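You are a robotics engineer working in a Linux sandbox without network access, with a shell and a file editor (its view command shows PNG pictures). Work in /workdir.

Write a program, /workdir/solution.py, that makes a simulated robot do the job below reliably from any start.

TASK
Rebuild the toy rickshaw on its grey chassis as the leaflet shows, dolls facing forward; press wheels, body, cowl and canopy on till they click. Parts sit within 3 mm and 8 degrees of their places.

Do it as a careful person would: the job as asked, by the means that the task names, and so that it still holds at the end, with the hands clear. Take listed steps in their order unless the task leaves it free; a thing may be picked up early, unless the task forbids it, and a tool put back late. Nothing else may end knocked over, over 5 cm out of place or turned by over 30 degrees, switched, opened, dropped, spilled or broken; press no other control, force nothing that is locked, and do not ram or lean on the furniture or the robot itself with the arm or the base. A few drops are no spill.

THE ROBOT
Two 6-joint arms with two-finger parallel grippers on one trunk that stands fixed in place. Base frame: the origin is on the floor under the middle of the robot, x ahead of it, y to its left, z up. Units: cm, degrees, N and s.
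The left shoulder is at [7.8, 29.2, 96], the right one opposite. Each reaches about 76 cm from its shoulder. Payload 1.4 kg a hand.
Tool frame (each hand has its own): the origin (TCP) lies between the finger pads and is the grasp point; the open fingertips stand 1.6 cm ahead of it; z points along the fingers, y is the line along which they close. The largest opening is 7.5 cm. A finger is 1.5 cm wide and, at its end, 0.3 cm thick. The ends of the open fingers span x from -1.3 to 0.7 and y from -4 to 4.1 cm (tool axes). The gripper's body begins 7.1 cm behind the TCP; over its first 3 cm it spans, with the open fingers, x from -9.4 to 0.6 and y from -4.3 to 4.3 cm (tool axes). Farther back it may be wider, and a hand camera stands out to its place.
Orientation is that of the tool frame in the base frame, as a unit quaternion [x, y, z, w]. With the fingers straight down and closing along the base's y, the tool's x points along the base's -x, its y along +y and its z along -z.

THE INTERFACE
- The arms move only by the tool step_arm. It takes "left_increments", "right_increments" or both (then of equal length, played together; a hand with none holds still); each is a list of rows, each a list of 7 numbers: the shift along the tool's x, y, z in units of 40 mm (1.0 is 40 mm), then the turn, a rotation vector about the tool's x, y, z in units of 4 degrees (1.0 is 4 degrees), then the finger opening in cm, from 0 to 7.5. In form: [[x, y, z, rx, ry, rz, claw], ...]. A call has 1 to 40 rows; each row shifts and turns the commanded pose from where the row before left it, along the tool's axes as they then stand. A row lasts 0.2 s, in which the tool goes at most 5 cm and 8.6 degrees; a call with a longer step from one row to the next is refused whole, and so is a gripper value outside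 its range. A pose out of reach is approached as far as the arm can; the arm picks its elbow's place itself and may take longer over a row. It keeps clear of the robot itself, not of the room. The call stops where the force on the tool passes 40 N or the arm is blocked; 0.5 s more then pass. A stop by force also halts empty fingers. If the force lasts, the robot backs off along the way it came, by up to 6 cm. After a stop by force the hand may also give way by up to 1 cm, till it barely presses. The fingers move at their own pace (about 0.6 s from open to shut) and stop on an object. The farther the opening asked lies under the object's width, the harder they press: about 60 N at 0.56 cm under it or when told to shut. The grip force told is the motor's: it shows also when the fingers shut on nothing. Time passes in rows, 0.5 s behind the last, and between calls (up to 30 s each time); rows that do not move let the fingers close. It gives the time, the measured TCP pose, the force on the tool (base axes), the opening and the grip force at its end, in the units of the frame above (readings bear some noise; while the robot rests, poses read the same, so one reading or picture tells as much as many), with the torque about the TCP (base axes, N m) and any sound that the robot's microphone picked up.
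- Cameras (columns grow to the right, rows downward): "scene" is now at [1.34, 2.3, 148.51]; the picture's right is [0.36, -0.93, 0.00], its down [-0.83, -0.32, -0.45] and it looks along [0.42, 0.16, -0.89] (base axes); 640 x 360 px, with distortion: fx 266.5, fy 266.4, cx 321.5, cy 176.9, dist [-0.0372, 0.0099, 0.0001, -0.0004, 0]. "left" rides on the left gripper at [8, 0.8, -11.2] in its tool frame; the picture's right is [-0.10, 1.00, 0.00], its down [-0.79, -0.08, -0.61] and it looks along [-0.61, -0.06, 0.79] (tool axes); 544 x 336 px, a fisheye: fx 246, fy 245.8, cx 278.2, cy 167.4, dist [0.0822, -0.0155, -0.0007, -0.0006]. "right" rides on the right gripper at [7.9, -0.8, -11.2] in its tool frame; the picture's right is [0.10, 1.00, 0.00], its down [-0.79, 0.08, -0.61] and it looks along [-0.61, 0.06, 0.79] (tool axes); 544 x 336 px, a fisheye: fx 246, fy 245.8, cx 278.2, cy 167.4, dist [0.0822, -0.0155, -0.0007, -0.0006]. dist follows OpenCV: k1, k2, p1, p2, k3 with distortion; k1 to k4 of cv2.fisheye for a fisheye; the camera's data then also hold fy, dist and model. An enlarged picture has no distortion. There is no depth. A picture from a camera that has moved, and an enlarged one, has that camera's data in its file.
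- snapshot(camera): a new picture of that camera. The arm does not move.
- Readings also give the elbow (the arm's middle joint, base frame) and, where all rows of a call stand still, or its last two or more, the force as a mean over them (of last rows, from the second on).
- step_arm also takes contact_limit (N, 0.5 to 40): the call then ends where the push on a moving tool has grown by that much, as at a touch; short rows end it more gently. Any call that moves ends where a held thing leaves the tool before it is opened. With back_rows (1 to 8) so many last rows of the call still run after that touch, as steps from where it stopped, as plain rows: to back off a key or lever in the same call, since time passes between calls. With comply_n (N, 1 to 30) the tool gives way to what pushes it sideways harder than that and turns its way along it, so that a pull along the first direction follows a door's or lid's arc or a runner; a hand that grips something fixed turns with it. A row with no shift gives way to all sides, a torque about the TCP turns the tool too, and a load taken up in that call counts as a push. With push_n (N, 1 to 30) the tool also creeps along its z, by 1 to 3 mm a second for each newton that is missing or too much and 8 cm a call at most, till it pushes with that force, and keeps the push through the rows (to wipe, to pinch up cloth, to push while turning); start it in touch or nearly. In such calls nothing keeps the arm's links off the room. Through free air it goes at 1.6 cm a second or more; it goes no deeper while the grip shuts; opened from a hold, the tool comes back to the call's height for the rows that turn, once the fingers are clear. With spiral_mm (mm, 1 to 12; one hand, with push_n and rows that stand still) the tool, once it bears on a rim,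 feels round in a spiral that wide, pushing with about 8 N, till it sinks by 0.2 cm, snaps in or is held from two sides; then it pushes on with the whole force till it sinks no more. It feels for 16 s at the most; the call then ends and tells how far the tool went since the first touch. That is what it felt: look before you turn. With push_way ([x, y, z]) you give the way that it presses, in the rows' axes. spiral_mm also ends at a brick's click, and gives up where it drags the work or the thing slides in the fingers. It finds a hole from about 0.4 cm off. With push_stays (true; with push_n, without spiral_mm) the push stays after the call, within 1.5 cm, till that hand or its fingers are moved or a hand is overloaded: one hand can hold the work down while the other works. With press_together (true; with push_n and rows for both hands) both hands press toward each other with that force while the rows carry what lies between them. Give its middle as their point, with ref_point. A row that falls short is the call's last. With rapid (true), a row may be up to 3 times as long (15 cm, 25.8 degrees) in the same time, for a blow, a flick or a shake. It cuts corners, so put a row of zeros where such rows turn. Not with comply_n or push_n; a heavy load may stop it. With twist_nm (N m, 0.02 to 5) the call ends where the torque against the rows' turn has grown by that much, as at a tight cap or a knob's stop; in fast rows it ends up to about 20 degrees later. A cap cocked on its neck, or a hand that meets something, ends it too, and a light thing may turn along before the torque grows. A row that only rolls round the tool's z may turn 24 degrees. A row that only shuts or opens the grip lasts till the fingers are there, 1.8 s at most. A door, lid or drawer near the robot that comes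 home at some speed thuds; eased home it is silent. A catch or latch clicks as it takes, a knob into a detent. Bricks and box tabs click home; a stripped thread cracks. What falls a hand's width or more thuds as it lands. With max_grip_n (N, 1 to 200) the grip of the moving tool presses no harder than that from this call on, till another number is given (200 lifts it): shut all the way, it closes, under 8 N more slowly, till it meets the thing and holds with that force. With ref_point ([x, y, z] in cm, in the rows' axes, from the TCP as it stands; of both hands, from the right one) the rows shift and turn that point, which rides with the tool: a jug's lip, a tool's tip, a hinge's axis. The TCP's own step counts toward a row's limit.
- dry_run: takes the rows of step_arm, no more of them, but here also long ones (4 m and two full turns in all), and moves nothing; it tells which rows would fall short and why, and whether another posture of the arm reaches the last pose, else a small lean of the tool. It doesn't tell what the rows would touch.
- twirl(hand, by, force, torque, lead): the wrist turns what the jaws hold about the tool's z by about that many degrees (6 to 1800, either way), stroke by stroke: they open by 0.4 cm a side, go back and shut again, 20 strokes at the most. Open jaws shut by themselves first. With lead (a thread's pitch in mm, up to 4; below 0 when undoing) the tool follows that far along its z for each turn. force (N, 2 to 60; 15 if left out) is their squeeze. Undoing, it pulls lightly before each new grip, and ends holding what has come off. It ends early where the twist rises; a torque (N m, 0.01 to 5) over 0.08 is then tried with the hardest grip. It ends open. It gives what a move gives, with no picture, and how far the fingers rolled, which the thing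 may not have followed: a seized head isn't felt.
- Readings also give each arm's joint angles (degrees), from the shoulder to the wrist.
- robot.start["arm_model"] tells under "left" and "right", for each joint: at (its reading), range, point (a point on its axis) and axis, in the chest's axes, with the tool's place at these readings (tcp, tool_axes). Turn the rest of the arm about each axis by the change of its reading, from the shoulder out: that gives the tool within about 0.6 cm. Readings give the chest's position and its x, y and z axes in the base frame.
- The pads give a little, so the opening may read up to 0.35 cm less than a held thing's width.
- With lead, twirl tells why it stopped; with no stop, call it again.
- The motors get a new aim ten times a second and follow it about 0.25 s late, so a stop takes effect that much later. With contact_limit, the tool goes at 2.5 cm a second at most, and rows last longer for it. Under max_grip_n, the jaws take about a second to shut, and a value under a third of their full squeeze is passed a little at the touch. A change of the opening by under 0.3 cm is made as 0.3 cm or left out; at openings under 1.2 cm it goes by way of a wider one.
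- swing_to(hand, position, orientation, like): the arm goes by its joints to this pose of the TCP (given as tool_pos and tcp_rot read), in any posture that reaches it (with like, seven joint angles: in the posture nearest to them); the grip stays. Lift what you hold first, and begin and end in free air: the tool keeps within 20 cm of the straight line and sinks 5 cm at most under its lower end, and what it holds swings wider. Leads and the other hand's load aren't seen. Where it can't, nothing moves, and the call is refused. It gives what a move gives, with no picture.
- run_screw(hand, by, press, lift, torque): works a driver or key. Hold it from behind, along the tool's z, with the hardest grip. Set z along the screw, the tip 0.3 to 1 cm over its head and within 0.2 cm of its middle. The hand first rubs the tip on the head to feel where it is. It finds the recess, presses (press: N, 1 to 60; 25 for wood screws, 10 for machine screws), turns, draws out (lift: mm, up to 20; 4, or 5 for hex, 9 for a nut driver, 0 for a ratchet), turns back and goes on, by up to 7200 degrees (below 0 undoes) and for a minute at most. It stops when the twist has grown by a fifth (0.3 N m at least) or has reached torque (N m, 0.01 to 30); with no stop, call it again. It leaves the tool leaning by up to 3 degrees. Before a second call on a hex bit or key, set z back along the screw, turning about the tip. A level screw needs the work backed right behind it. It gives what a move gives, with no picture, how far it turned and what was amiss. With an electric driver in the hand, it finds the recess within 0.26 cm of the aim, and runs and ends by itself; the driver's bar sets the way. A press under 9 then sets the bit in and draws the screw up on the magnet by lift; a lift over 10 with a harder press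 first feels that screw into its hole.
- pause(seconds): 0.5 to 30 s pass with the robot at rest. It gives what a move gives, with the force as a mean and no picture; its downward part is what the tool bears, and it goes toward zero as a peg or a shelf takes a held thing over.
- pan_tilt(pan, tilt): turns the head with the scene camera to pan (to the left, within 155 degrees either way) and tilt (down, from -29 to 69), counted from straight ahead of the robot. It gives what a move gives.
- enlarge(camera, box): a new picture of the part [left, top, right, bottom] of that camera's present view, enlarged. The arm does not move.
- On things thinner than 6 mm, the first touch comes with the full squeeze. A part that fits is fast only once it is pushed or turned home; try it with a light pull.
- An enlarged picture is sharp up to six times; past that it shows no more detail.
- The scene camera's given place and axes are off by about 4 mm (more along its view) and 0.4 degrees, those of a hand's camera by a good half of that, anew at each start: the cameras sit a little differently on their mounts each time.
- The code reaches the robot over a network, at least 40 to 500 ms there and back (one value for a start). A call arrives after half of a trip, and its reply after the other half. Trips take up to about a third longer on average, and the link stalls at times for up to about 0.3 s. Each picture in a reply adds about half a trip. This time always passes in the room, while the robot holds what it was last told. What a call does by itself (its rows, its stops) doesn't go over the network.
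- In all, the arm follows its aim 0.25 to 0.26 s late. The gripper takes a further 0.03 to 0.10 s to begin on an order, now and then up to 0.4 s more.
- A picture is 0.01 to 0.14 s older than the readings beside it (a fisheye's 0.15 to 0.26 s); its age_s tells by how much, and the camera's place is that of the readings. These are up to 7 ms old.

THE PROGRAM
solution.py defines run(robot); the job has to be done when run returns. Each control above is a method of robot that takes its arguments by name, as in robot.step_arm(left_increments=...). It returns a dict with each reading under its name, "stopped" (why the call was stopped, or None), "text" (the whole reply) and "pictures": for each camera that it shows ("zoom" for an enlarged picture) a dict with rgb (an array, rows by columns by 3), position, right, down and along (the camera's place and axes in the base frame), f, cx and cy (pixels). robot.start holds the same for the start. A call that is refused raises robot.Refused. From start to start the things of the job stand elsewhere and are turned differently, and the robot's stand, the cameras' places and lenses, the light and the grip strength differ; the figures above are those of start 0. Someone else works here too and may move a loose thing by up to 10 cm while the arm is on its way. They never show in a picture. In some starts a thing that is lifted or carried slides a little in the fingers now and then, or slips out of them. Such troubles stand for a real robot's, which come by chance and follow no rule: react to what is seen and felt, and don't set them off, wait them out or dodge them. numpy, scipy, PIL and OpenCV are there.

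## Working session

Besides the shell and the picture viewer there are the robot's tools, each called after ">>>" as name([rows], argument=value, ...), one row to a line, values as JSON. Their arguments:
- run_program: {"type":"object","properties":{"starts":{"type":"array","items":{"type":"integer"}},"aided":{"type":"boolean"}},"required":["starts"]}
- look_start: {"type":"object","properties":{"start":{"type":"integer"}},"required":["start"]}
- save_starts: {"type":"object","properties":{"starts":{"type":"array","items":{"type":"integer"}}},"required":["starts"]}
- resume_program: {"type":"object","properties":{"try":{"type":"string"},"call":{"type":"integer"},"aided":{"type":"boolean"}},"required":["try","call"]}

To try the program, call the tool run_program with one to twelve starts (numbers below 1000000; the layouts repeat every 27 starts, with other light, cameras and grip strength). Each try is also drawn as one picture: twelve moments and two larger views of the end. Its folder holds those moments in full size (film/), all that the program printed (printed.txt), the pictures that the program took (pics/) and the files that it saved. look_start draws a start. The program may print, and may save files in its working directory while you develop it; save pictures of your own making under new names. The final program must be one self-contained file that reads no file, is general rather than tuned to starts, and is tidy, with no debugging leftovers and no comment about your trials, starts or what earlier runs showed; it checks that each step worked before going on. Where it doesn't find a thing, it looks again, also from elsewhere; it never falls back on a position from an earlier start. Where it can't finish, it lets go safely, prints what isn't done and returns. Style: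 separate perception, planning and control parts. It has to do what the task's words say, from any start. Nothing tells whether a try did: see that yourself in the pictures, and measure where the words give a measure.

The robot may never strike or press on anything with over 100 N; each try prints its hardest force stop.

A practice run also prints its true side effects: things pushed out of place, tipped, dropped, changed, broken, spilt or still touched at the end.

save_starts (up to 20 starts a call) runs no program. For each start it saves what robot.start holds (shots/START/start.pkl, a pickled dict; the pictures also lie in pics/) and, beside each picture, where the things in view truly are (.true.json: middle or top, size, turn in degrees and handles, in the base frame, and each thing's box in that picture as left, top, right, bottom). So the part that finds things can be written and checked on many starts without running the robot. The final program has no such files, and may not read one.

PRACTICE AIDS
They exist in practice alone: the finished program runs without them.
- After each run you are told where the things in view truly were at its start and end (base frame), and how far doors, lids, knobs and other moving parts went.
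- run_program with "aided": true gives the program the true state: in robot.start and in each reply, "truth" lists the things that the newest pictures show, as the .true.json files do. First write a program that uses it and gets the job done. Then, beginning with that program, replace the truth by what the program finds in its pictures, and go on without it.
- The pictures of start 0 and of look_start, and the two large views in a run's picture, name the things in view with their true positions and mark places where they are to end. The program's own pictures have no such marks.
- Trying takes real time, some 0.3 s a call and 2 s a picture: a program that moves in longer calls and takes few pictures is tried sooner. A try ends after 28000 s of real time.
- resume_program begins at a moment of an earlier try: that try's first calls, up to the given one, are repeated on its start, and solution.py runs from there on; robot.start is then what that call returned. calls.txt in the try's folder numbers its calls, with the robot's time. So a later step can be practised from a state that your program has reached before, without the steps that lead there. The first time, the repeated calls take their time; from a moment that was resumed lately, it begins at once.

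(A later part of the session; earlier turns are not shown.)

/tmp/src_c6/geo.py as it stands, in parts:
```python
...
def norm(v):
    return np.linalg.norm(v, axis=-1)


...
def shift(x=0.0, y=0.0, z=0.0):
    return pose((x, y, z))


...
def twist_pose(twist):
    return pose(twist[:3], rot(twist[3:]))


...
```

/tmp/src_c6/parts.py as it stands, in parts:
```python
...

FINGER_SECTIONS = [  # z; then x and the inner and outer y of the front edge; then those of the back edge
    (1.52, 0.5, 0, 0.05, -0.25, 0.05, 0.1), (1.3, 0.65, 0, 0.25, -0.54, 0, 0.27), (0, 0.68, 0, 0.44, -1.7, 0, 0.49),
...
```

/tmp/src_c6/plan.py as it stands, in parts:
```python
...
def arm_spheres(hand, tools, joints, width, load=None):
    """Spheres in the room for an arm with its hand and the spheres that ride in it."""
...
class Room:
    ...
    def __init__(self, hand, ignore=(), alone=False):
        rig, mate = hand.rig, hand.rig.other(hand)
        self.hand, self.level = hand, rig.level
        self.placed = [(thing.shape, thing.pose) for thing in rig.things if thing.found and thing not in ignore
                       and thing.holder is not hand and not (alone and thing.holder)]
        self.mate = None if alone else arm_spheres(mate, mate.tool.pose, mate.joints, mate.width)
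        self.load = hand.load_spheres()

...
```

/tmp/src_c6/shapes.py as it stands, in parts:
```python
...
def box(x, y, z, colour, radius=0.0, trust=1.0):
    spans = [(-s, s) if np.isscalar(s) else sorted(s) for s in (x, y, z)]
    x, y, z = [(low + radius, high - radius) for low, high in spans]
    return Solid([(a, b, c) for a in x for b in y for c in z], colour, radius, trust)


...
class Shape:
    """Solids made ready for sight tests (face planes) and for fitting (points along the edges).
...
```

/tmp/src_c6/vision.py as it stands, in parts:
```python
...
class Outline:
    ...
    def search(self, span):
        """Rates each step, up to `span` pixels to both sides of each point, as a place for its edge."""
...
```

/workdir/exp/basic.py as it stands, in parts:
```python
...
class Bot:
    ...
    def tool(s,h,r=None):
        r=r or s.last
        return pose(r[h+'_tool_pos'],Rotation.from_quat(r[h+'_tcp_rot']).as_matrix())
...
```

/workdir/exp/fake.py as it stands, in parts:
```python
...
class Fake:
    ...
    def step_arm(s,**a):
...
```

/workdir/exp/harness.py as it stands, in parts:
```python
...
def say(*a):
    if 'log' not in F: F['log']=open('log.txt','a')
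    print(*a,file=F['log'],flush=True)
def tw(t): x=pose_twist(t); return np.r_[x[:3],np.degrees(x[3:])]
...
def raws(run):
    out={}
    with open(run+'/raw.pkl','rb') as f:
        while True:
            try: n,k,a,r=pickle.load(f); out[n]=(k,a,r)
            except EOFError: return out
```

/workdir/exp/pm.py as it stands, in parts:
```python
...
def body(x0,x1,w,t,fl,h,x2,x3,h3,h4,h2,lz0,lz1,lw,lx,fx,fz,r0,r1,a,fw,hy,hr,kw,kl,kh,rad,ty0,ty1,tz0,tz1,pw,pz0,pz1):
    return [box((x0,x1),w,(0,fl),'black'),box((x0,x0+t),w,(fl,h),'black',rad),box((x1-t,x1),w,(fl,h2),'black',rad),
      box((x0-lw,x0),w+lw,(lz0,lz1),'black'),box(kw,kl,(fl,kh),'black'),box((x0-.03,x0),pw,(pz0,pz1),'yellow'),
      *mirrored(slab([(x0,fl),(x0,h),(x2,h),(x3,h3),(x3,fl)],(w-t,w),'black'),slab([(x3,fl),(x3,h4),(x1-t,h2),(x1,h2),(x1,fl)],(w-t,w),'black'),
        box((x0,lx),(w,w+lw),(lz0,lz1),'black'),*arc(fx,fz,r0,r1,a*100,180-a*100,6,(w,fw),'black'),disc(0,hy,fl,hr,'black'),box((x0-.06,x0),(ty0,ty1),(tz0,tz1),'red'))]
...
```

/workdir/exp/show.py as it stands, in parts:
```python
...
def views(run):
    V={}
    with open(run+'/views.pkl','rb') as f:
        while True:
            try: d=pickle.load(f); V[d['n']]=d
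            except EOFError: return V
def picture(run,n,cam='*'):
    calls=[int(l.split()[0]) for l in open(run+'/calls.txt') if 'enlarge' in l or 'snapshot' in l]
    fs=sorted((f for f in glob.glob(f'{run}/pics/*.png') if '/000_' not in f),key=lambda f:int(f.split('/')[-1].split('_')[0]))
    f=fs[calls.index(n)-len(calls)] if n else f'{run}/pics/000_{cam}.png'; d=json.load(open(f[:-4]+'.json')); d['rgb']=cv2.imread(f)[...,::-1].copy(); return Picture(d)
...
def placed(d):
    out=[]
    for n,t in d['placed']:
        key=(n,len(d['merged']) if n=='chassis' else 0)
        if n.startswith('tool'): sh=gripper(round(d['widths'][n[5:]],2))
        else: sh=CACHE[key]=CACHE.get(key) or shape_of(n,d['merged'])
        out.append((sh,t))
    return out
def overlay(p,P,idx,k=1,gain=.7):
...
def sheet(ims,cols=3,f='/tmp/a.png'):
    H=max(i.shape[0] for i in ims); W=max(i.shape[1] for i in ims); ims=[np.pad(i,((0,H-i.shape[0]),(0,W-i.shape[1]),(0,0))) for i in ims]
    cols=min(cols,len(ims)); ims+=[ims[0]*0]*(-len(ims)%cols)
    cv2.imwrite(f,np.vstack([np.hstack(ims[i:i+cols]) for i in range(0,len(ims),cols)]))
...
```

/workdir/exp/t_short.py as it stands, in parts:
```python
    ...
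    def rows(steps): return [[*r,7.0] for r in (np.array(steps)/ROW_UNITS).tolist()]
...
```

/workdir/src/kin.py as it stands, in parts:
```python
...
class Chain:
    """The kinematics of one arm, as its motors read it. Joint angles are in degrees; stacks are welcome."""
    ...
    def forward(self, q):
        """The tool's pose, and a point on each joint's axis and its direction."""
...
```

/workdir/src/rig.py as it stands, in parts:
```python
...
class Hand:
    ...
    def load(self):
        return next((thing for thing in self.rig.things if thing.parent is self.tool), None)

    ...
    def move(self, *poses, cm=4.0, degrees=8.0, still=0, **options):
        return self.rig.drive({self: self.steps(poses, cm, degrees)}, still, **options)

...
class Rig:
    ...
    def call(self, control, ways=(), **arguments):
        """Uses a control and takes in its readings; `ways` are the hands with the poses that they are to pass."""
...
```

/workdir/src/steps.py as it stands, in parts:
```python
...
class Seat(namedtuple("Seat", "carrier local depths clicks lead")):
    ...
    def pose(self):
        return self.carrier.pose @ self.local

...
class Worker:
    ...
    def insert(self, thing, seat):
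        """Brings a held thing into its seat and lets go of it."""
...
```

```bash
cd /workdir; python - <<'EOF'
import sys; sys.path.insert(0,'exp')
from show import *
run='/workdir/runs/021_start7'; R=raws(run); st=pickle.load(open('shots/7/start.pkl','rb'))
def rd(r): return pose(r['right_tool_pos'],Rotation.from_quat(r['right_tcp_rot']).as_matrix())
ch=Chain(st,'right')
for n in (4,6,26,30,32):
    p=picture(run,n); r=R[n-1][2]; print(n,tw(inv(rd(r))@p.pose), tw(inv(rd(r))@ch.pose(np.array(r['right_joint angles'])[JOINTS])), R[n][2]['text'][:150].replace('\n',' '))
print(R[31][2]['text'][:300])
st=pickle.load(open('shots/0/start.pkl','rb')); rows=[]
for side,Q,t in pickle.load(open('runs/023_start0/body.pkl','rb')):
    ch=Chain(st,side); m=re.search(r'row (\d+): the arm would meet the robot',t)
    if m and int(m[1])>5:
        q=Q[int(m[1])-1]; T,P,A=ch.forward(q); rows.append((q[1],side[0],q.round(0),P[2].round(1),P[3].round(1),T[:3,3].round(0)))
for r in sorted(rows,key=lambda r:r[0])[::3]: print(*r[1:])
print(len(rows))
ims=[cv2.imread(f)[::-1,::-1] for f in sorted(glob.glob('runs/023_start0/pics/*.png'))[-2:]]; sheet(ims,2)
EOF
```

```text
4 [  7.99  -0.81 -11.21 -30.65 -27.69  81.06] [-0.01  0.01 -0.04  0.02 -0.02 -0.06] 1.65 times; it has an f, cx and cy of its own
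6 [  8.03  -0.79 -11.2  -30.62 -27.65  81.12] [ 0.02  0.01  0.02 -0.07  0.03 -0.04] 1.58 times; it has an f, cx and cy of its own
26 [  8.02  -0.8  -11.2  -30.6  -27.65  81.08] [ 0.04 -0.03  0.04  0.08  0.08 -0.04] 1.68 times; it has an f, cx and cy of its own
30 [  8.03  -0.81 -11.19 -30.55 -27.69  81.13] [-0.01 -0.03 -0.02  0.01  0.07  0.04] 1.68 times; it has an f, cx and cy of its own
32 [  7.96  -0.7  -11.19 -30.94 -27.66  81.31] [-0.07 -0.02 -0.04 -0.02 -0.05  0.04] 1.61 times; it has an f, cx and cy of its own
clock: 48.8
left_tool_pos: [44.52, 25.58, 78.57]
left_tcp_rot: [0.04, 0.999, -0.01, 0.003]
left_contact_force: [0.3, -0.1, 0.5]
left_mean force: [0.18, 0.02, -0.05]
left_moment: [0.0, 0.0, 0.01]
left_width: 3.29
left_gripper_force: 58.5
left_joint angles: [5.9, 45.4, 0.0, 86.6, 47.6, 88.9, 1.3]
left
r [ 78. -10.  94.  49.  73.  78.] [  5.5 -32.4 122. ] [ 10.2  -9.1 130.6] [  4.   8. 115.]
r [ 95.  -9. 113.   7.  84.  22.] [  6.2 -32.  122.1] [  4.   -6.9 122. ] [ -1.  13. 110.]
r [ 78.   2. 116.  57.  54.  81.] [  6.6 -27.2 122.4] [ 11.5  -3.1 116.4] [-1.  1. 98.]
r [ 78.   7.  70.  84.  42. -28.] [  7.1 -24.8 122.2] [ 11.6  -2.6 133.3] [  1.   2. 113.]
l [ 97.  13. 120. -35.  52. -47.] [  5.1  22.1 121.7] [  2.5   0.2 109.5] [ -8. -21. 103.]
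r [ 97.  13. 106.  47. 125. -80.] [  5.  -21.9 121.7] [  2.3   2.2 114.8] [15.  7. 96.]
r [ 97.  16. 104.  -3. 138. -16.] [  4.9 -20.8 121.4] [  2.1   3.3 114.2] [ 14.  18. 102.]
l [ 98.  19.  72.  68. 133. -31.] [  4.4  19.3 120.9] [  0.8  -5.1 126.1] [ 13. -10. 108.]
r [ 97.  21. 123. -46.  66.  32.] [  4.7 -18.8 120.7] [  2.4   0.5 104.6] [-9. 20. 98.]
l [ 59.  23. 132. -21.  58.  84.] [ 12.4  19.6 120.4] [ 20.6   6.2 100.7] [ 17. -12.  87.]
l [100.  24.  83.  12.  76.  30.] [  3.7  17.3 120.1] [ -0.8  -7.4 118.5] [-10. -24. 104.]
l [84. 26. 82. 83. 83. 75.] [  7.4  16.3 119.7] [ 10.1  -8.7 117.7] [ 3. -4. 95.]
l [100.  29.  87.  38.  99.  51.] [  3.3  15.3 119. ] [ -1.   -8.9 113.3] [ -3. -17.  90.]
r [ 73.  33. 108.  73. 130.  67.] [ 10.8 -14.3 118.2] [ 16.6   4.8 102.8] [ 20. -11.  85.]
r [98. 37. 71. 57. 57. 77.] [  3.4 -12.3 117.1] [ -0.3  12.6 115.4] [-13.  15.  97.]
r [98. 39. 76. 68. 77. 75.] [  3.3 -11.6 116.5] [ -0.4  12.9 111.6] [-8. 10. 89.]
l [100.  41.  67.  74.  44.  51.] [  2.5  10.9 115.9] [ -1.9 -13.8 113.8] [-15.  -8.  97.]
r [ 98.  45.  27.  84. 105.  -8.] [  2.9  -9.4 114.5] [ -0.2  11.9 127.6] [  4.  18. 104.]
r [ 66.  46.  93.   0.  51. -45.] [ 14.6 -10.8 114.3] [23.   7.9 99.7] [21. 22. 81.]
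l [ 71.  53.  93. -57.  98.  52.] [ 13.4   8.1 111.9] [19.4 -9.6 94.9] [ 26. -33.  93.]
r [ 57.  55. 106. -58.  51.  78.] [ 18.9 -10.3 111.3] [26.6  1.3 90.2] [24. 23. 86.]
l [ 80.  58.  69.   9. 119. -90.] [ 10.1   6.1 110.2] [ 14.  -16.8 100.3] [ 28. -28.  86.]
r [ 77.  61.  70. -19. 113.  76.] [ 11.8  -5.6 108.8] [16.9 16.1 97.1] [25. 37. 87.]
l [ 64.  65.  43.  66.  46. -36.] [ 17.4   6.7 107.3] [ 28.4 -15.9 105.4] [ 19. -19.  84.]
r [59. 70. 46. 76. 51. 59.] [ 20.   -7.1 104.9] [32.9 13.9 99.3] [18. 16. 82.]
l [ 80.  78.  33.  21. 110. -80.] [ 10.7   2.6 101.6] [ 14.9 -22.1  98.6] [ 27. -36.  84.]
78
```

View /tmp/a.png

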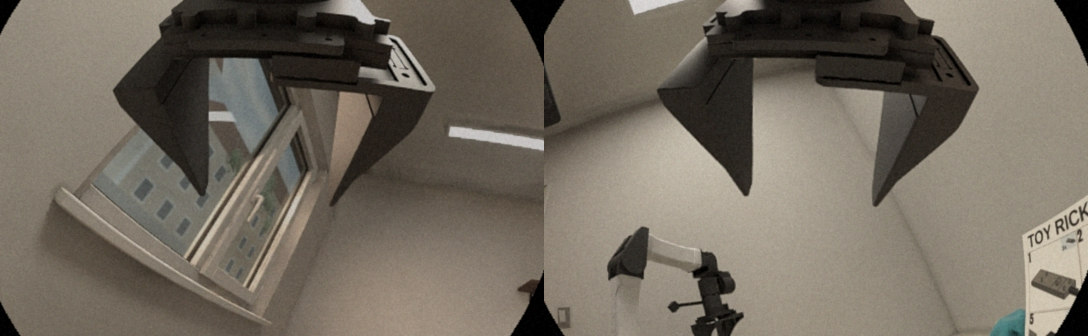

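```bash
cd /workdir; cat > exp/a_body.py <<'EOF'
import sys; sys.path.insert(0,'exp')
from show import *
from scipy.optimize import differential_evolution
st=pickle.load(open('shots/0/start.pkl','rb')); hit=[]; free=[]
class H: pass
def sph(side,q):
    h=H(); h.chain=Chain(st,side); return arm_spheres(h,h.chain.pose(q),q,5.0)
for f in ('023','022'):
  for side,Q,t in pickle.load(open(f'runs/{f}_start0/body.pkl','rb')):
    m=re.search(r'row (\d+): ([^;]*)',t); k=int(m[1])-1 if m else len(Q)
    if k<(5 if f=='023' else 9): continue
    if m and "robot's body" in m[2]: hit.append(sph(side,Q[k]))
    if m or f=='023': free.append(sph(side,Q[k-1]))
for side,q in (('right',[78.9,51.1,100.9,-36.1,124,-87.6]),('right',[75.4,54.4,104.8,-53,128.5,-85.7]),('right',[74.5,50.7,114.7,-60.4,135.5,-59.9]),('right',[68.1,55.7,107.3,-61.4,144.5,-100]),('right',[61.4,61.6,50.1,58.3,104.3,61.2])): hit.append(sph(side,np.array(q)))
hit,free=np.array(hit),np.array(free); big=hit[0,:,3]>1.4; big[::7]=True; hit,free=hit[:,big],free[:,big]
def gaps(S,p):
    d,top,low,w,mx,mr=p; P=S[...,:3]
    a=norm(np.maximum(np.stack([P[...,0]-d,np.abs(P[...,1])-w,np.maximum(P[...,2]-top,low-P[...,2])],-1),0))-S[...,3]
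    b=norm(P[...,:2]-[mx,0])-mr-S[...,3]
    return a,b
def g(S,p): return np.minimum(*gaps(S,p)).min(-1)
def cost(p): return np.sum(np.minimum(np.maximum(g(hit,p),0),6))+np.sum(np.minimum(np.maximum(-g(free,p),0),6))
r=differential_evolution(cost,[(5,25),(78,95),(60,85),(20,50),(-12,5),(1,8)],seed=0,maxiter=60,tol=1e-3); print(r.x,r.fun)
print('hit',np.sort(g(hit,r.x)).round(1)); print('last5',g(hit,r.x)[-5:]); print('free',np.sort(g(free,r.x))[:60].round(1))
for S in hit[np.argsort(-g(hit,r.x))[:6]].tolist()+hit[-5:].tolist():
    S=np.array(S); a,b=gaps(S,r.x); i=np.minimum(a,b).argmin(); print(i,len(S),S[i],a[i].round(1),b[i].round(1))
EOF
python exp/a_body.py
```

```text
[16.05 85.51 81.12 30.41 -5.13  2.1 ] 47.41333025911334
hit [-3.  -3.  -2.8 -2.3 -2.3 -2.2 -2.2 -2.  -2.  -2.  -2.  -1.8 -1.8 -1.7 -1.7 -1.7 -1.7 -1.6 -1.6 -1.6 -1.6 -1.5 -1.4 -1.3 -1.2 -1.1 -1.1 -1.1 -1.  -1.  -1.  -1.  -1.  -1.  -0.9 -0.8 -0.8 -0.8 -0.8
 -0.8 -0.7 -0.6 -0.6 -0.5 -0.4 -0.4 -0.3 -0.3 -0.3 -0.3 -0.3 -0.3 -0.3 -0.3 -0.3 -0.3 -0.2 -0.1 -0.  -0.  -0.  -0.  -0.  -0.   0.   0.   0.   0.1  0.1  0.1  0.1  0.2  0.3  0.3  0.4  0.4  0.4  0.5
  0.5  0.5  0.5  0.6  0.6  0.7  0.7  0.9  0.9  0.9  1.1  1.2  1.4  1.4  1.7  2.3  2.9  4.5]
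last5 [-0.26 -1.75 -1.75 -0.32  2.34]
free [-2.  -1.5 -1.5 -1.4 -1.1 -1.  -1.  -1.  -1.  -0.9 -0.9 -0.9 -0.8 -0.8 -0.7 -0.7 -0.7 -0.6 -0.6 -0.5 -0.3 -0.3 -0.3 -0.3 -0.3 -0.2 -0.1 -0.1 -0.  -0.  -0.  -0.   0.   0.   0.   0.1  0.2  0.2  0.2
  0.3  0.3  0.3  0.4  0.5  0.7  0.7  0.7  0.7  0.8  0.8  0.8  0.8  0.9  1.   1.   1.   1.   1.   1.   1.1]
30 56 [  3.32  -0.58 143.45   1.9 ] 56.0 4.5
52 56 [  5.37  -0.13 111.79   5.5 ] 20.8 2.9
45 56 [19.4  15.63 89.67  3.  ] 2.3 24.0
1 56 [ -1.6    1.62 113.57   0.05] 28.0 1.7
25 56 [ -1.02  -3.54 133.49   1.9 ] 46.1 1.4
30 56 [  0.15   1.02 113.05   1.9 ] 25.6 1.4
25 56 [17.69 21.45 82.77  1.9 ] -0.3 27.3
47 56 [17.   13.21 88.61  5.  ] -1.8 18.7
47 56 [16.77  9.87 88.68  5.  ] -1.7 16.9
55 56 [19.68  4.05 89.21  5.5 ] -0.3 17.5
45 56 [19.4  15.63 89.67  3.  ] 2.3 24.0
```

```bash
cd /workdir; python - <<'EOF'
def sub(f,a,b):
    s=open(f).read(); assert s.count(a)==1,(f,a,s.count(a)); open(f,'w').write(s.replace(a,b))
sub('src/parts.py','FINGER_SECTIONS = [','''BASE_PLATE = Shape([box((-20, 18), 38, (78, 86.5), "black", trust=0)])
MAST = Shape([box((-12, 0), 4, (86, 150), "black", trust=0)])

FINGER_SECTIONS = [''')
sub('src/plan.py','''                       and thing.holder is not hand and not (alone and thing.holder)]
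''','''                       and thing.holder is not hand and not (alone and thing.holder)]
        self.placed += [(BASE_PLATE, np.eye(4)), (MAST, np.eye(4))]
''')
EOF
cat > solution.py <<'EOF'
import sys
sys.path.insert(0,'/workdir/exp')
from harness import *
def run(robot):
    def show(r): print(r['right_tool_pos'],r['right_joint angles'],r['right_contact_force'],r['stopped'])
    robot.snapshot(camera='right'); show(robot.pause(seconds=2)); robot.snapshot(camera='right'); robot.snapshot(camera='scene')
    show(robot.step_arm(right_increments=[[0,0,-.35,0,0,0,6.0]]+[[0,0,0,0,0,0,6.0]]*3)); robot.snapshot(camera='right')
    show(robot.step_arm(right_increments=[[0,0,.35,0,0,0,6.0]]+[[0,0,0,0,0,0,6.0]]*3)); robot.snapshot(camera='right')
EOF
```

```text
(no output)
```

>>> resume_program(try="021_start7", call=31, aided=true)

```text
start 7: the program ran to its end; ended at 56 s after 8 calls; force stops 0; side effects: auto wheel is still touched; picture: runs/024_start7/film.png
truly, at the start (base frame, cm): rickshaw chassis middle [39.2, 6.1, 75.0], turned 8.0 degrees; rear bench middle [55.3, 34.5, 76.4], turned -94.0 degrees; passenger doll middle [54.8, 26.5, 76.4], turned -94.0 degrees; driver seat middle [44.4, -10.3, 76.0], turned -93.0 degrees; driver doll middle [39.1, -23.0, 76.4], turned -106.0 degrees; handlebar middle [43.7, -35.7, 75.7], turned -55.0 degrees; toy suitcase middle [41.9, -28.2, 75.2], turned 96.0 degrees; rickshaw wheel middle [46.0, 46.6, 74.9], turned -94.0 degrees; rickshaw wheel middle [45.6, 39.7, 74.9], turned -94.0 degrees; rickshaw wheel middle [45.1, 32.7, 74.9], turned -94.0 degrees; rickshaw wheel middle [44.7, 25.7, 74.9], turned -94.0 degrees; rear body middle [55.9, 44.1, 76.0], turned -94.0 degrees; front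 cowl middle [54.5, -12.2, 75.7], turned -93.0 degrees; rickshaw canopy middle [52.9, -23.8, 77.6], turned 58.0 degrees; white parts tray middle [48.9, -21.7, 74.8], turned -93.0 degrees; cream parts tray middle [51.2, 35.8, 74.7], turned -94.0 degrees
truly, at the end (base frame, cm): rickshaw chassis middle [36.1, 14.7, 75.0], turned -5.0 degrees; rear bench middle [55.3, 34.5, 76.4], turned -94.0 degrees; driver seat middle [44.4, -10.3, 76.0], turned -93.0 degrees; driver doll middle [39.1, -23.0, 76.4], turned -106.0 degrees; handlebar middle [43.7, -35.7, 75.7], turned -55.0 degrees; toy suitcase middle [41.9, -28.2, 75.2], turned 96.0 degrees; rickshaw wheel middle [46.0, 46.6, 74.9], turned -94.0 degrees; rickshaw wheel middle [45.6, 39.7, 74.9], turned -94.0 degrees; rickshaw wheel middle [45.1, 32.7, 74.9], turned -94.0 degrees; rickshaw wheel middle [44.5, 25.6, 77.2], turned -94.0 degrees; rear body middle [55.9, 44.1, 76.0], turned -94.0 degrees; front cowl middle [54.5, -12.2, 75.7], turned -93.0 degrees; rickshaw canopy middle [52.9, -23.8, 77.6], turned 58.0 degrees; cream parts tray middle [51.2, 35.8, 74.7], turned -94.0 degrees; white parts tray middle [48.9, -21.7, 74.8], turned -93.0 degrees; teal painting t-shirt middle [86.3, 17.0, 77.7], its own corners (two of the hem, then the upper outer ends) [[78.3, 17.1, 74.2], [85.7, 18.2, 74.1], [91.2, 7.7, 74.1], [80.9, 25.3, 74.1]], the middle of its top edge [94.7, 15.7, 74.5], 19% lying open
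[35.14, 13.7, 77.35] [57.8, 77.2, 0.0, 26.6, 71.4, 107.1, 55.6] [1.1, 1.9, -0.6] None
[34.93, 13.94, 78.8] [58.2, 75.0, 0.0, 27.8, 71.7, 107.1, 55.7] [-0.2, -1.2, -0.2] None
[35.26, 13.86, 77.73] [57.8, 75.8, 0.0, 28.5, 70.1, 107.1, 55.5] [-1.2, -2.1, -0.2] None
```

```bash
cd /workdir; ls runs/024_start7/pics | tail -8; python - <<'EOF'
import sys; sys.path.insert(0,'exp')
from show import *
fs=sorted(glob.glob('runs/024_start7/pics/*.png')); fs=[f for f in fs if 'right' in f][-4:]
ims=[cv2.imread(f)[::-1,::-1] for f in fs]
V=views('runs/021_start7'); d=V[32]; p=picture('runs/021_start7',32); P=placed(d); i=d['things'][0]; P[i]=(P[i][0],d['guess']['chassis'][0])
ims.append(cv2.resize(overlay(p,P,[i,len(P)-1]),(336,336))); sheet(ims,2)
EOF
```

```text
043_right.json
043_right.png
044_scene.json
044_scene.png
046_right.json
046_right.png
048_right.json
048_right.png
```

View /tmp/a.png

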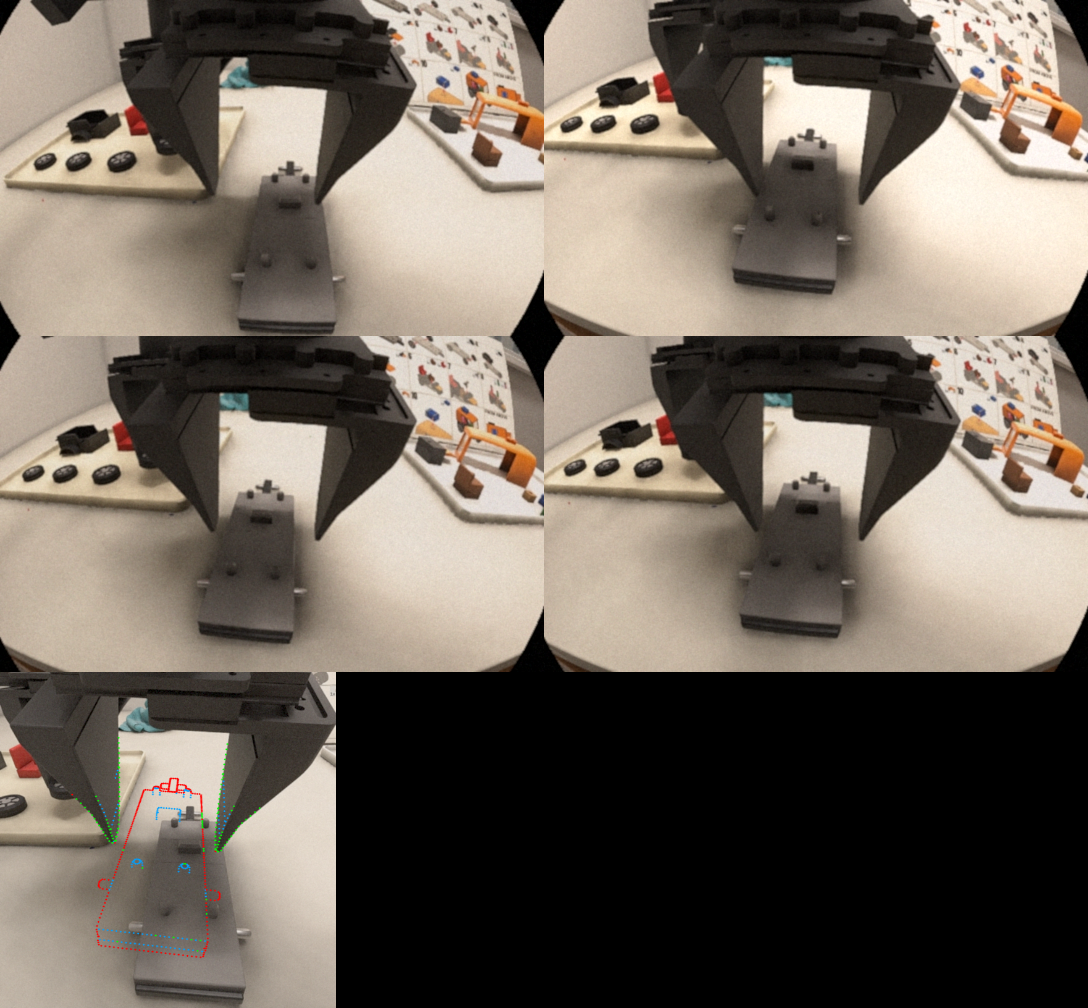

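```bash
cd /workdir; cat > exp/a_rest.py <<'EOF'
import sys; sys.path.insert(0,'exp')
from show import *
def rd(r,s): return pose(r[s+'_tool_pos'],Rotation.from_quat(r[s+'_tcp_rot']).as_matrix())
for run in sys.argv[1:]:
    run='/workdir/runs/'+run.replace('_','_start'); R=raws(run); last=None; D={'left':[],'right':[]}
    for n,(k,a,r) in R.items():
        if 'left_tool_pos' in r: last=r; la=a
        elif last and a.get('camera') in D:
            s=a['camera']; D[s].append((n,inv(rd(last,s))@picture(run,n).pose,last[s+'_joint angles'][3],s+'_increments' in la))
    for s,L in D.items():
        m=np.median([tw(inv(L[0][1])@t) for _,t,*_ in L],0); M=L[0][1]@twist_pose(np.r_[m[:3],np.radians(m[3:])])
        e=np.array([[norm(tw(inv(M)@t)[:3]),norm(tw(inv(M)@t)[3:])] for _,t,*_ in L])
        print(run[-10:],s,len(L),'pct',np.percentile(e,[50,90],axis=0).ravel(),[(L[i][0],*e[i].round(2).tolist(),round(L[i][2])) for i in np.argsort(-e[:,0]-e[:,1]/4)[:4]])
EOF
python exp/a_rest.py 021_0 021_7 021_11 021_13; cat runs/024_start7/pics/046_right.json | head -c 600
```

```text
021_start0 left 16 pct [0.03 0.08 0.05 0.11] [(110, 0.07, 0.1, 110), (57, 0.04, 0.1, 109), (32, 0.05, 0.06, 111), (14, 0.03, 0.11, 109)]
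021_start0 right 11 pct [0.07 0.09 0.1  0.13] [(7, 0.14, 0.01, 46), (131, 0.1, 0.09, 63), (5, 0.09, 0.08, 45), (37, 0.07, 0.17, 48)]
021_start7 left 11 pct [0.05 0.07 0.07 0.11] [(102, 0.06, 0.12, 106), (59, 0.06, 0.11, 110), (21, 0.07, 0.06, 86), (50, 0.06, 0.1, 110)]
021_start7 right 17 pct [0.03 0.06 0.08 0.12] [(32, 0.11, 0.39, 26), (115, 0.08, 0.12, 52), (124, 0.07, 0.11, 63), (24, 0.07, 0.09, 59)]
21_start11 left 10 pct [0.03 0.06 0.05 0.1 ] [(74, 0.05, 0.09, 107), (81, 0.05, 0.05, 106), (56, 0.04, 0.06, 99), (25, 0.02, 0.12, 87)]
21_start11 right 8 pct [0.05 0.07 0.06 0.08] [(30, 0.06, 0.08, 89), (26, 0.06, 0.08, 89), (23, 0.06, 0.07, 89), (5, 0.05, 0.08, 38)]
21_start13 left 16 pct [0.04 0.07 0.07 0.14] [(20, 0.1, 0.08, 88), (132, 0.08, 0.14, 99), (138, 0.06, 0.09, 98), (25, 0.06, 0.06, 85)]
21_start13 right 17 pct [0.07 0.1  0.12 0.15] [(26, 0.14, 0.15, 110), (30, 0.14, 0.14, 110), (23, 0.11, 0.16, 110), (141, 0.09, 0.13, 85)]
{"position": [23.95, 13.69, 87.18], "right": [-0.1083, 0.9877, -0.1123], "down": [0.5674, 0.1541, 0.8088], "along": [0.8163, 0.0239, -0.5771], "f": 246.0, "cx": 278.2, "cy": 167.4, "fy": 245.8, "dist": [0.0822, -0.0155, -0.0007, -0.0006], "model": "fisheye", "age_s": 0.187}
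```

```bash
cd /workdir; cat > solution.py <<'EOF'
import sys
sys.path.insert(0,'/workdir/exp')
from harness import *
def run(robot):
    rig=Rig(robot); h=rig.hands[1]; rng=np.random.default_rng(1); out=[]
    for j3 in (30,50,90):
        h.move(*h.chain.pose(np.linspace(h.joints,[20,75-j3*.62,j3,105-j3*.38-20,90,0],12)),still=3); c=h.tool.pose
        for i in range(14):
            s=[.15,1.5][i%2]; h.move(shift(*rng.normal(0,s/1.7,3))@(h.tool.pose if s<1 else c),cm=1,contact_limit=8); P=[h.tool.read]; ck=[rig.reply['clock']]
            for k in range(4): rig.call('pause',seconds=.5); P.append(h.tool.read); ck.append(rig.reply['clock'])
            out.append((j3,s,[norm((p-P[-1])[:3,3]) for p in P[:-1]],np.array(ck[1:])-ck[0]))
    for j3 in (30,50,90):
        for s in (.15,1.5):
            d=np.array([o[2] for o in out if o[:2]==(j3,s)]); say(j3,s,'median',np.median(d,0).round(3),'max',d.max(0).round(3))
    say(out[0][3])
EOF
```

```text
(no output)
```

>>> run_program(starts=[7,13], aided=true)

```text
start 7: the program ran to its end; ended at 263 s after 213 calls; force stops 0; side effects: none; picture: runs/025_start7/film.png
truly, at the start (base frame, cm): rickshaw chassis middle [39.2, 6.1, 75.0], turned 8.0 degrees; rear bench middle [55.3, 34.5, 76.4], turned -94.0 degrees; passenger doll middle [54.8, 26.5, 76.4], turned -94.0 degrees; driver seat middle [44.4, -10.3, 76.0], turned -93.0 degrees; driver doll middle [39.1, -23.0, 76.4], turned -106.0 degrees; handlebar middle [43.7, -35.7, 75.7], turned -55.0 degrees; toy suitcase middle [41.9, -28.2, 75.2], turned 96.0 degrees; rickshaw wheel middle [46.0, 46.6, 74.9], turned -94.0 degrees; rickshaw wheel middle [45.6, 39.7, 74.9], turned -94.0 degrees; rickshaw wheel middle [45.1, 32.7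, 74.9], turned -94.0 degrees; rickshaw wheel middle [44.7, 25.7, 74.9], turned -94.0 degrees; rear body middle [55.9, 44.1, 76.0], turned -94.0 degrees; front cowl middle [54.5, -12.2, 75.7], turned -93.0 degrees; rickshaw canopy middle [52.9, -23.8, 77.6], turned 58.0 degrees; white parts tray middle [48.9, -21.7, 74.8], turned -93.0 degrees; cream parts tray middle [51.2, 35.8, 74.7], turned -94.0 degrees
truly, at the end (base frame, cm): rickshaw chassis middle [39.2, 6.1, 75.0], turned 8.0 degrees; rear bench middle [55.3, 34.5, 76.4], turned -94.0 degrees; passenger doll middle [54.8, 26.5, 76.4], turned -94.0 degrees; driver seat middle [44.4, -10.3, 76.0], turned -93.0 degrees; driver doll middle [39.1, -23.0, 76.4], turned -106.0 degrees; handlebar middle [43.7, -35.7, 75.7], turned -55.0 degrees; toy suitcase middle [41.9, -28.2, 75.2], turned 96.0 degrees; rickshaw wheel middle [46.0, 46.6, 74.9], turned -94.0 degrees; rickshaw wheel middle [45.6, 39.7, 74.9], turned -94.0 degrees; rickshaw wheel middle [45.1, 32.7, 74.9], turned -94.0 degrees; rickshaw wheel middle [44.7, 25.7, 74.9], turned -94.0 degrees; rear body middle [55.9, 44.1, 76.0], turned -94.0 degrees; front cowl middle [54.5, -12.2, 75.7], turned -93.0 degrees; rickshaw canopy middle [52.9, -23.8, 77.6], turned 58.0 degrees; white parts tray middle [48.9, -21.7, 74.8], turned -93.0 degrees; rickshaw leaflet middle [73.8, -23.9, 87.3], turned -92.0 degrees

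start 13: the program ran to its end; ended at 244 s after 213 calls; force stops 0; side effects: none; picture: runs/025_start13/film.png
truly, at the start (base frame, cm): rickshaw chassis middle [42.0, 6.2, 75.0], turned -96.0 degrees; rear bench middle [53.5, 32.8, 76.4], turned -87.0 degrees; passenger doll middle [53.9, 24.8, 76.4], turned -87.0 degrees; driver seat middle [41.9, -10.2, 76.0], turned -89.0 degrees; driver doll middle [59.8, -21.1, 76.0], turned 38.0 degrees; handlebar middle [44.9, -16.3, 75.7], turned 158.0 degrees; toy suitcase middle [42.1, -31.4, 75.2], turned -89.0 degrees; rickshaw wheel middle [43.0, 43.8, 74.9], turned -87.0 degrees; rickshaw wheel middle [43.3, 36.8, 74.9], turned -87.0 degrees; rickshaw wheel middle [43.6, 29.8, 74.9], turned -87.0 degrees; rickshaw wheel middle [43.9, 22.8, 74.9], turned -87.0 degrees; rear body middle [53.1, 42.4, 76.0], turned -87.0 degrees; front cowl middle [52.2, -11.4, 75.7], turned -89.0 degrees; rickshaw canopy middle [53.2, -30.0, 77.5], turned 4.0 degrees; white parts tray middle [47.2, -21.3, 74.8], turned -89.0 degrees; cream parts tray middle [49.3, 33.6, 74.7], turned -87.0 degrees
truly, at the end (base frame, cm): rickshaw chassis middle [42.0, 6.2, 75.0], turned -96.0 degrees; rear bench middle [53.5, 32.8, 76.4], turned -87.0 degrees; passenger doll middle [53.9, 24.8, 76.4], turned -87.0 degrees; driver seat middle [41.9, -10.2, 76.0], turned -89.0 degrees; driver doll middle [59.8, -21.1, 76.0], turned 38.0 degrees; handlebar middle [44.9, -16.3, 75.7], turned 158.0 degrees; toy suitcase middle [42.1, -31.4, 75.2], turned -89.0 degrees; rickshaw wheel middle [43.0, 43.8, 74.9], turned -87.0 degrees; rickshaw wheel middle [43.3, 36.8, 74.9], turned -87.0 degrees; rickshaw wheel middle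 [43.6, 29.8, 74.9], turned -87.0 degrees; rickshaw wheel middle [43.9, 22.8, 74.9], turned -87.0 degrees; rear body middle [53.1, 42.4, 76.0], turned -87.0 degrees; front cowl middle [52.2, -11.4, 75.7], turned -89.0 degrees; rickshaw canopy middle [53.2, -30.0, 77.5], turned 4.0 degrees; white parts tray middle [47.2, -21.3, 74.8], turned -89.0 degrees; rickshaw leaflet middle [72.7, -19.3, 87.3], turned -89.0 degrees
```

```bash
cd /workdir; cat runs/025_start*/log.txt
```

```text
30 0.15 median [0.02 0.01 0.01 0.  ] max [0.14 0.02 0.02 0.02]
30 1.5 median [0.03 0.01 0.   0.  ] max [0.11 0.01 0.01 0.01]
50 0.15 median [0.02 0.01 0.   0.  ] max [0.12 0.11 0.11 0.12]
50 1.5 median [0.01 0.01 0.01 0.  ] max [0.11 0.01 0.01 0.01]
90 0.15 median [0.02 0.01 0.01 0.  ] max [0.06 0.07 0.01 0.01]
90 1.5 median [0.02 0.02 0.01 0.01] max [0.09 0.11 0.02 0.01]
[1.1 2.3 3.4 4.5]
30 0.15 median [0.12 0.01 0.01 0.01] max [0.44 0.03 0.02 0.01]
30 1.5 median [0.18 0.06 0.02 0.01] max [0.38 0.19 0.2  0.09]
50 0.15 median [0.02 0.01 0.01 0.01] max [0.07 0.02 0.01 0.01]
50 1.5 median [0.02 0.01 0.01 0.01] max [0.06 0.02 0.02 0.01]
90 0.15 median [0.02 0.01 0.01 0.  ] max [0.02 0.02 0.02 0.01]
90 1.5 median [0.03 0.02 0.01 0.01] max [0.1  0.02 0.02 0.01]
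[1.3 2.5 3.7 4.9]
```

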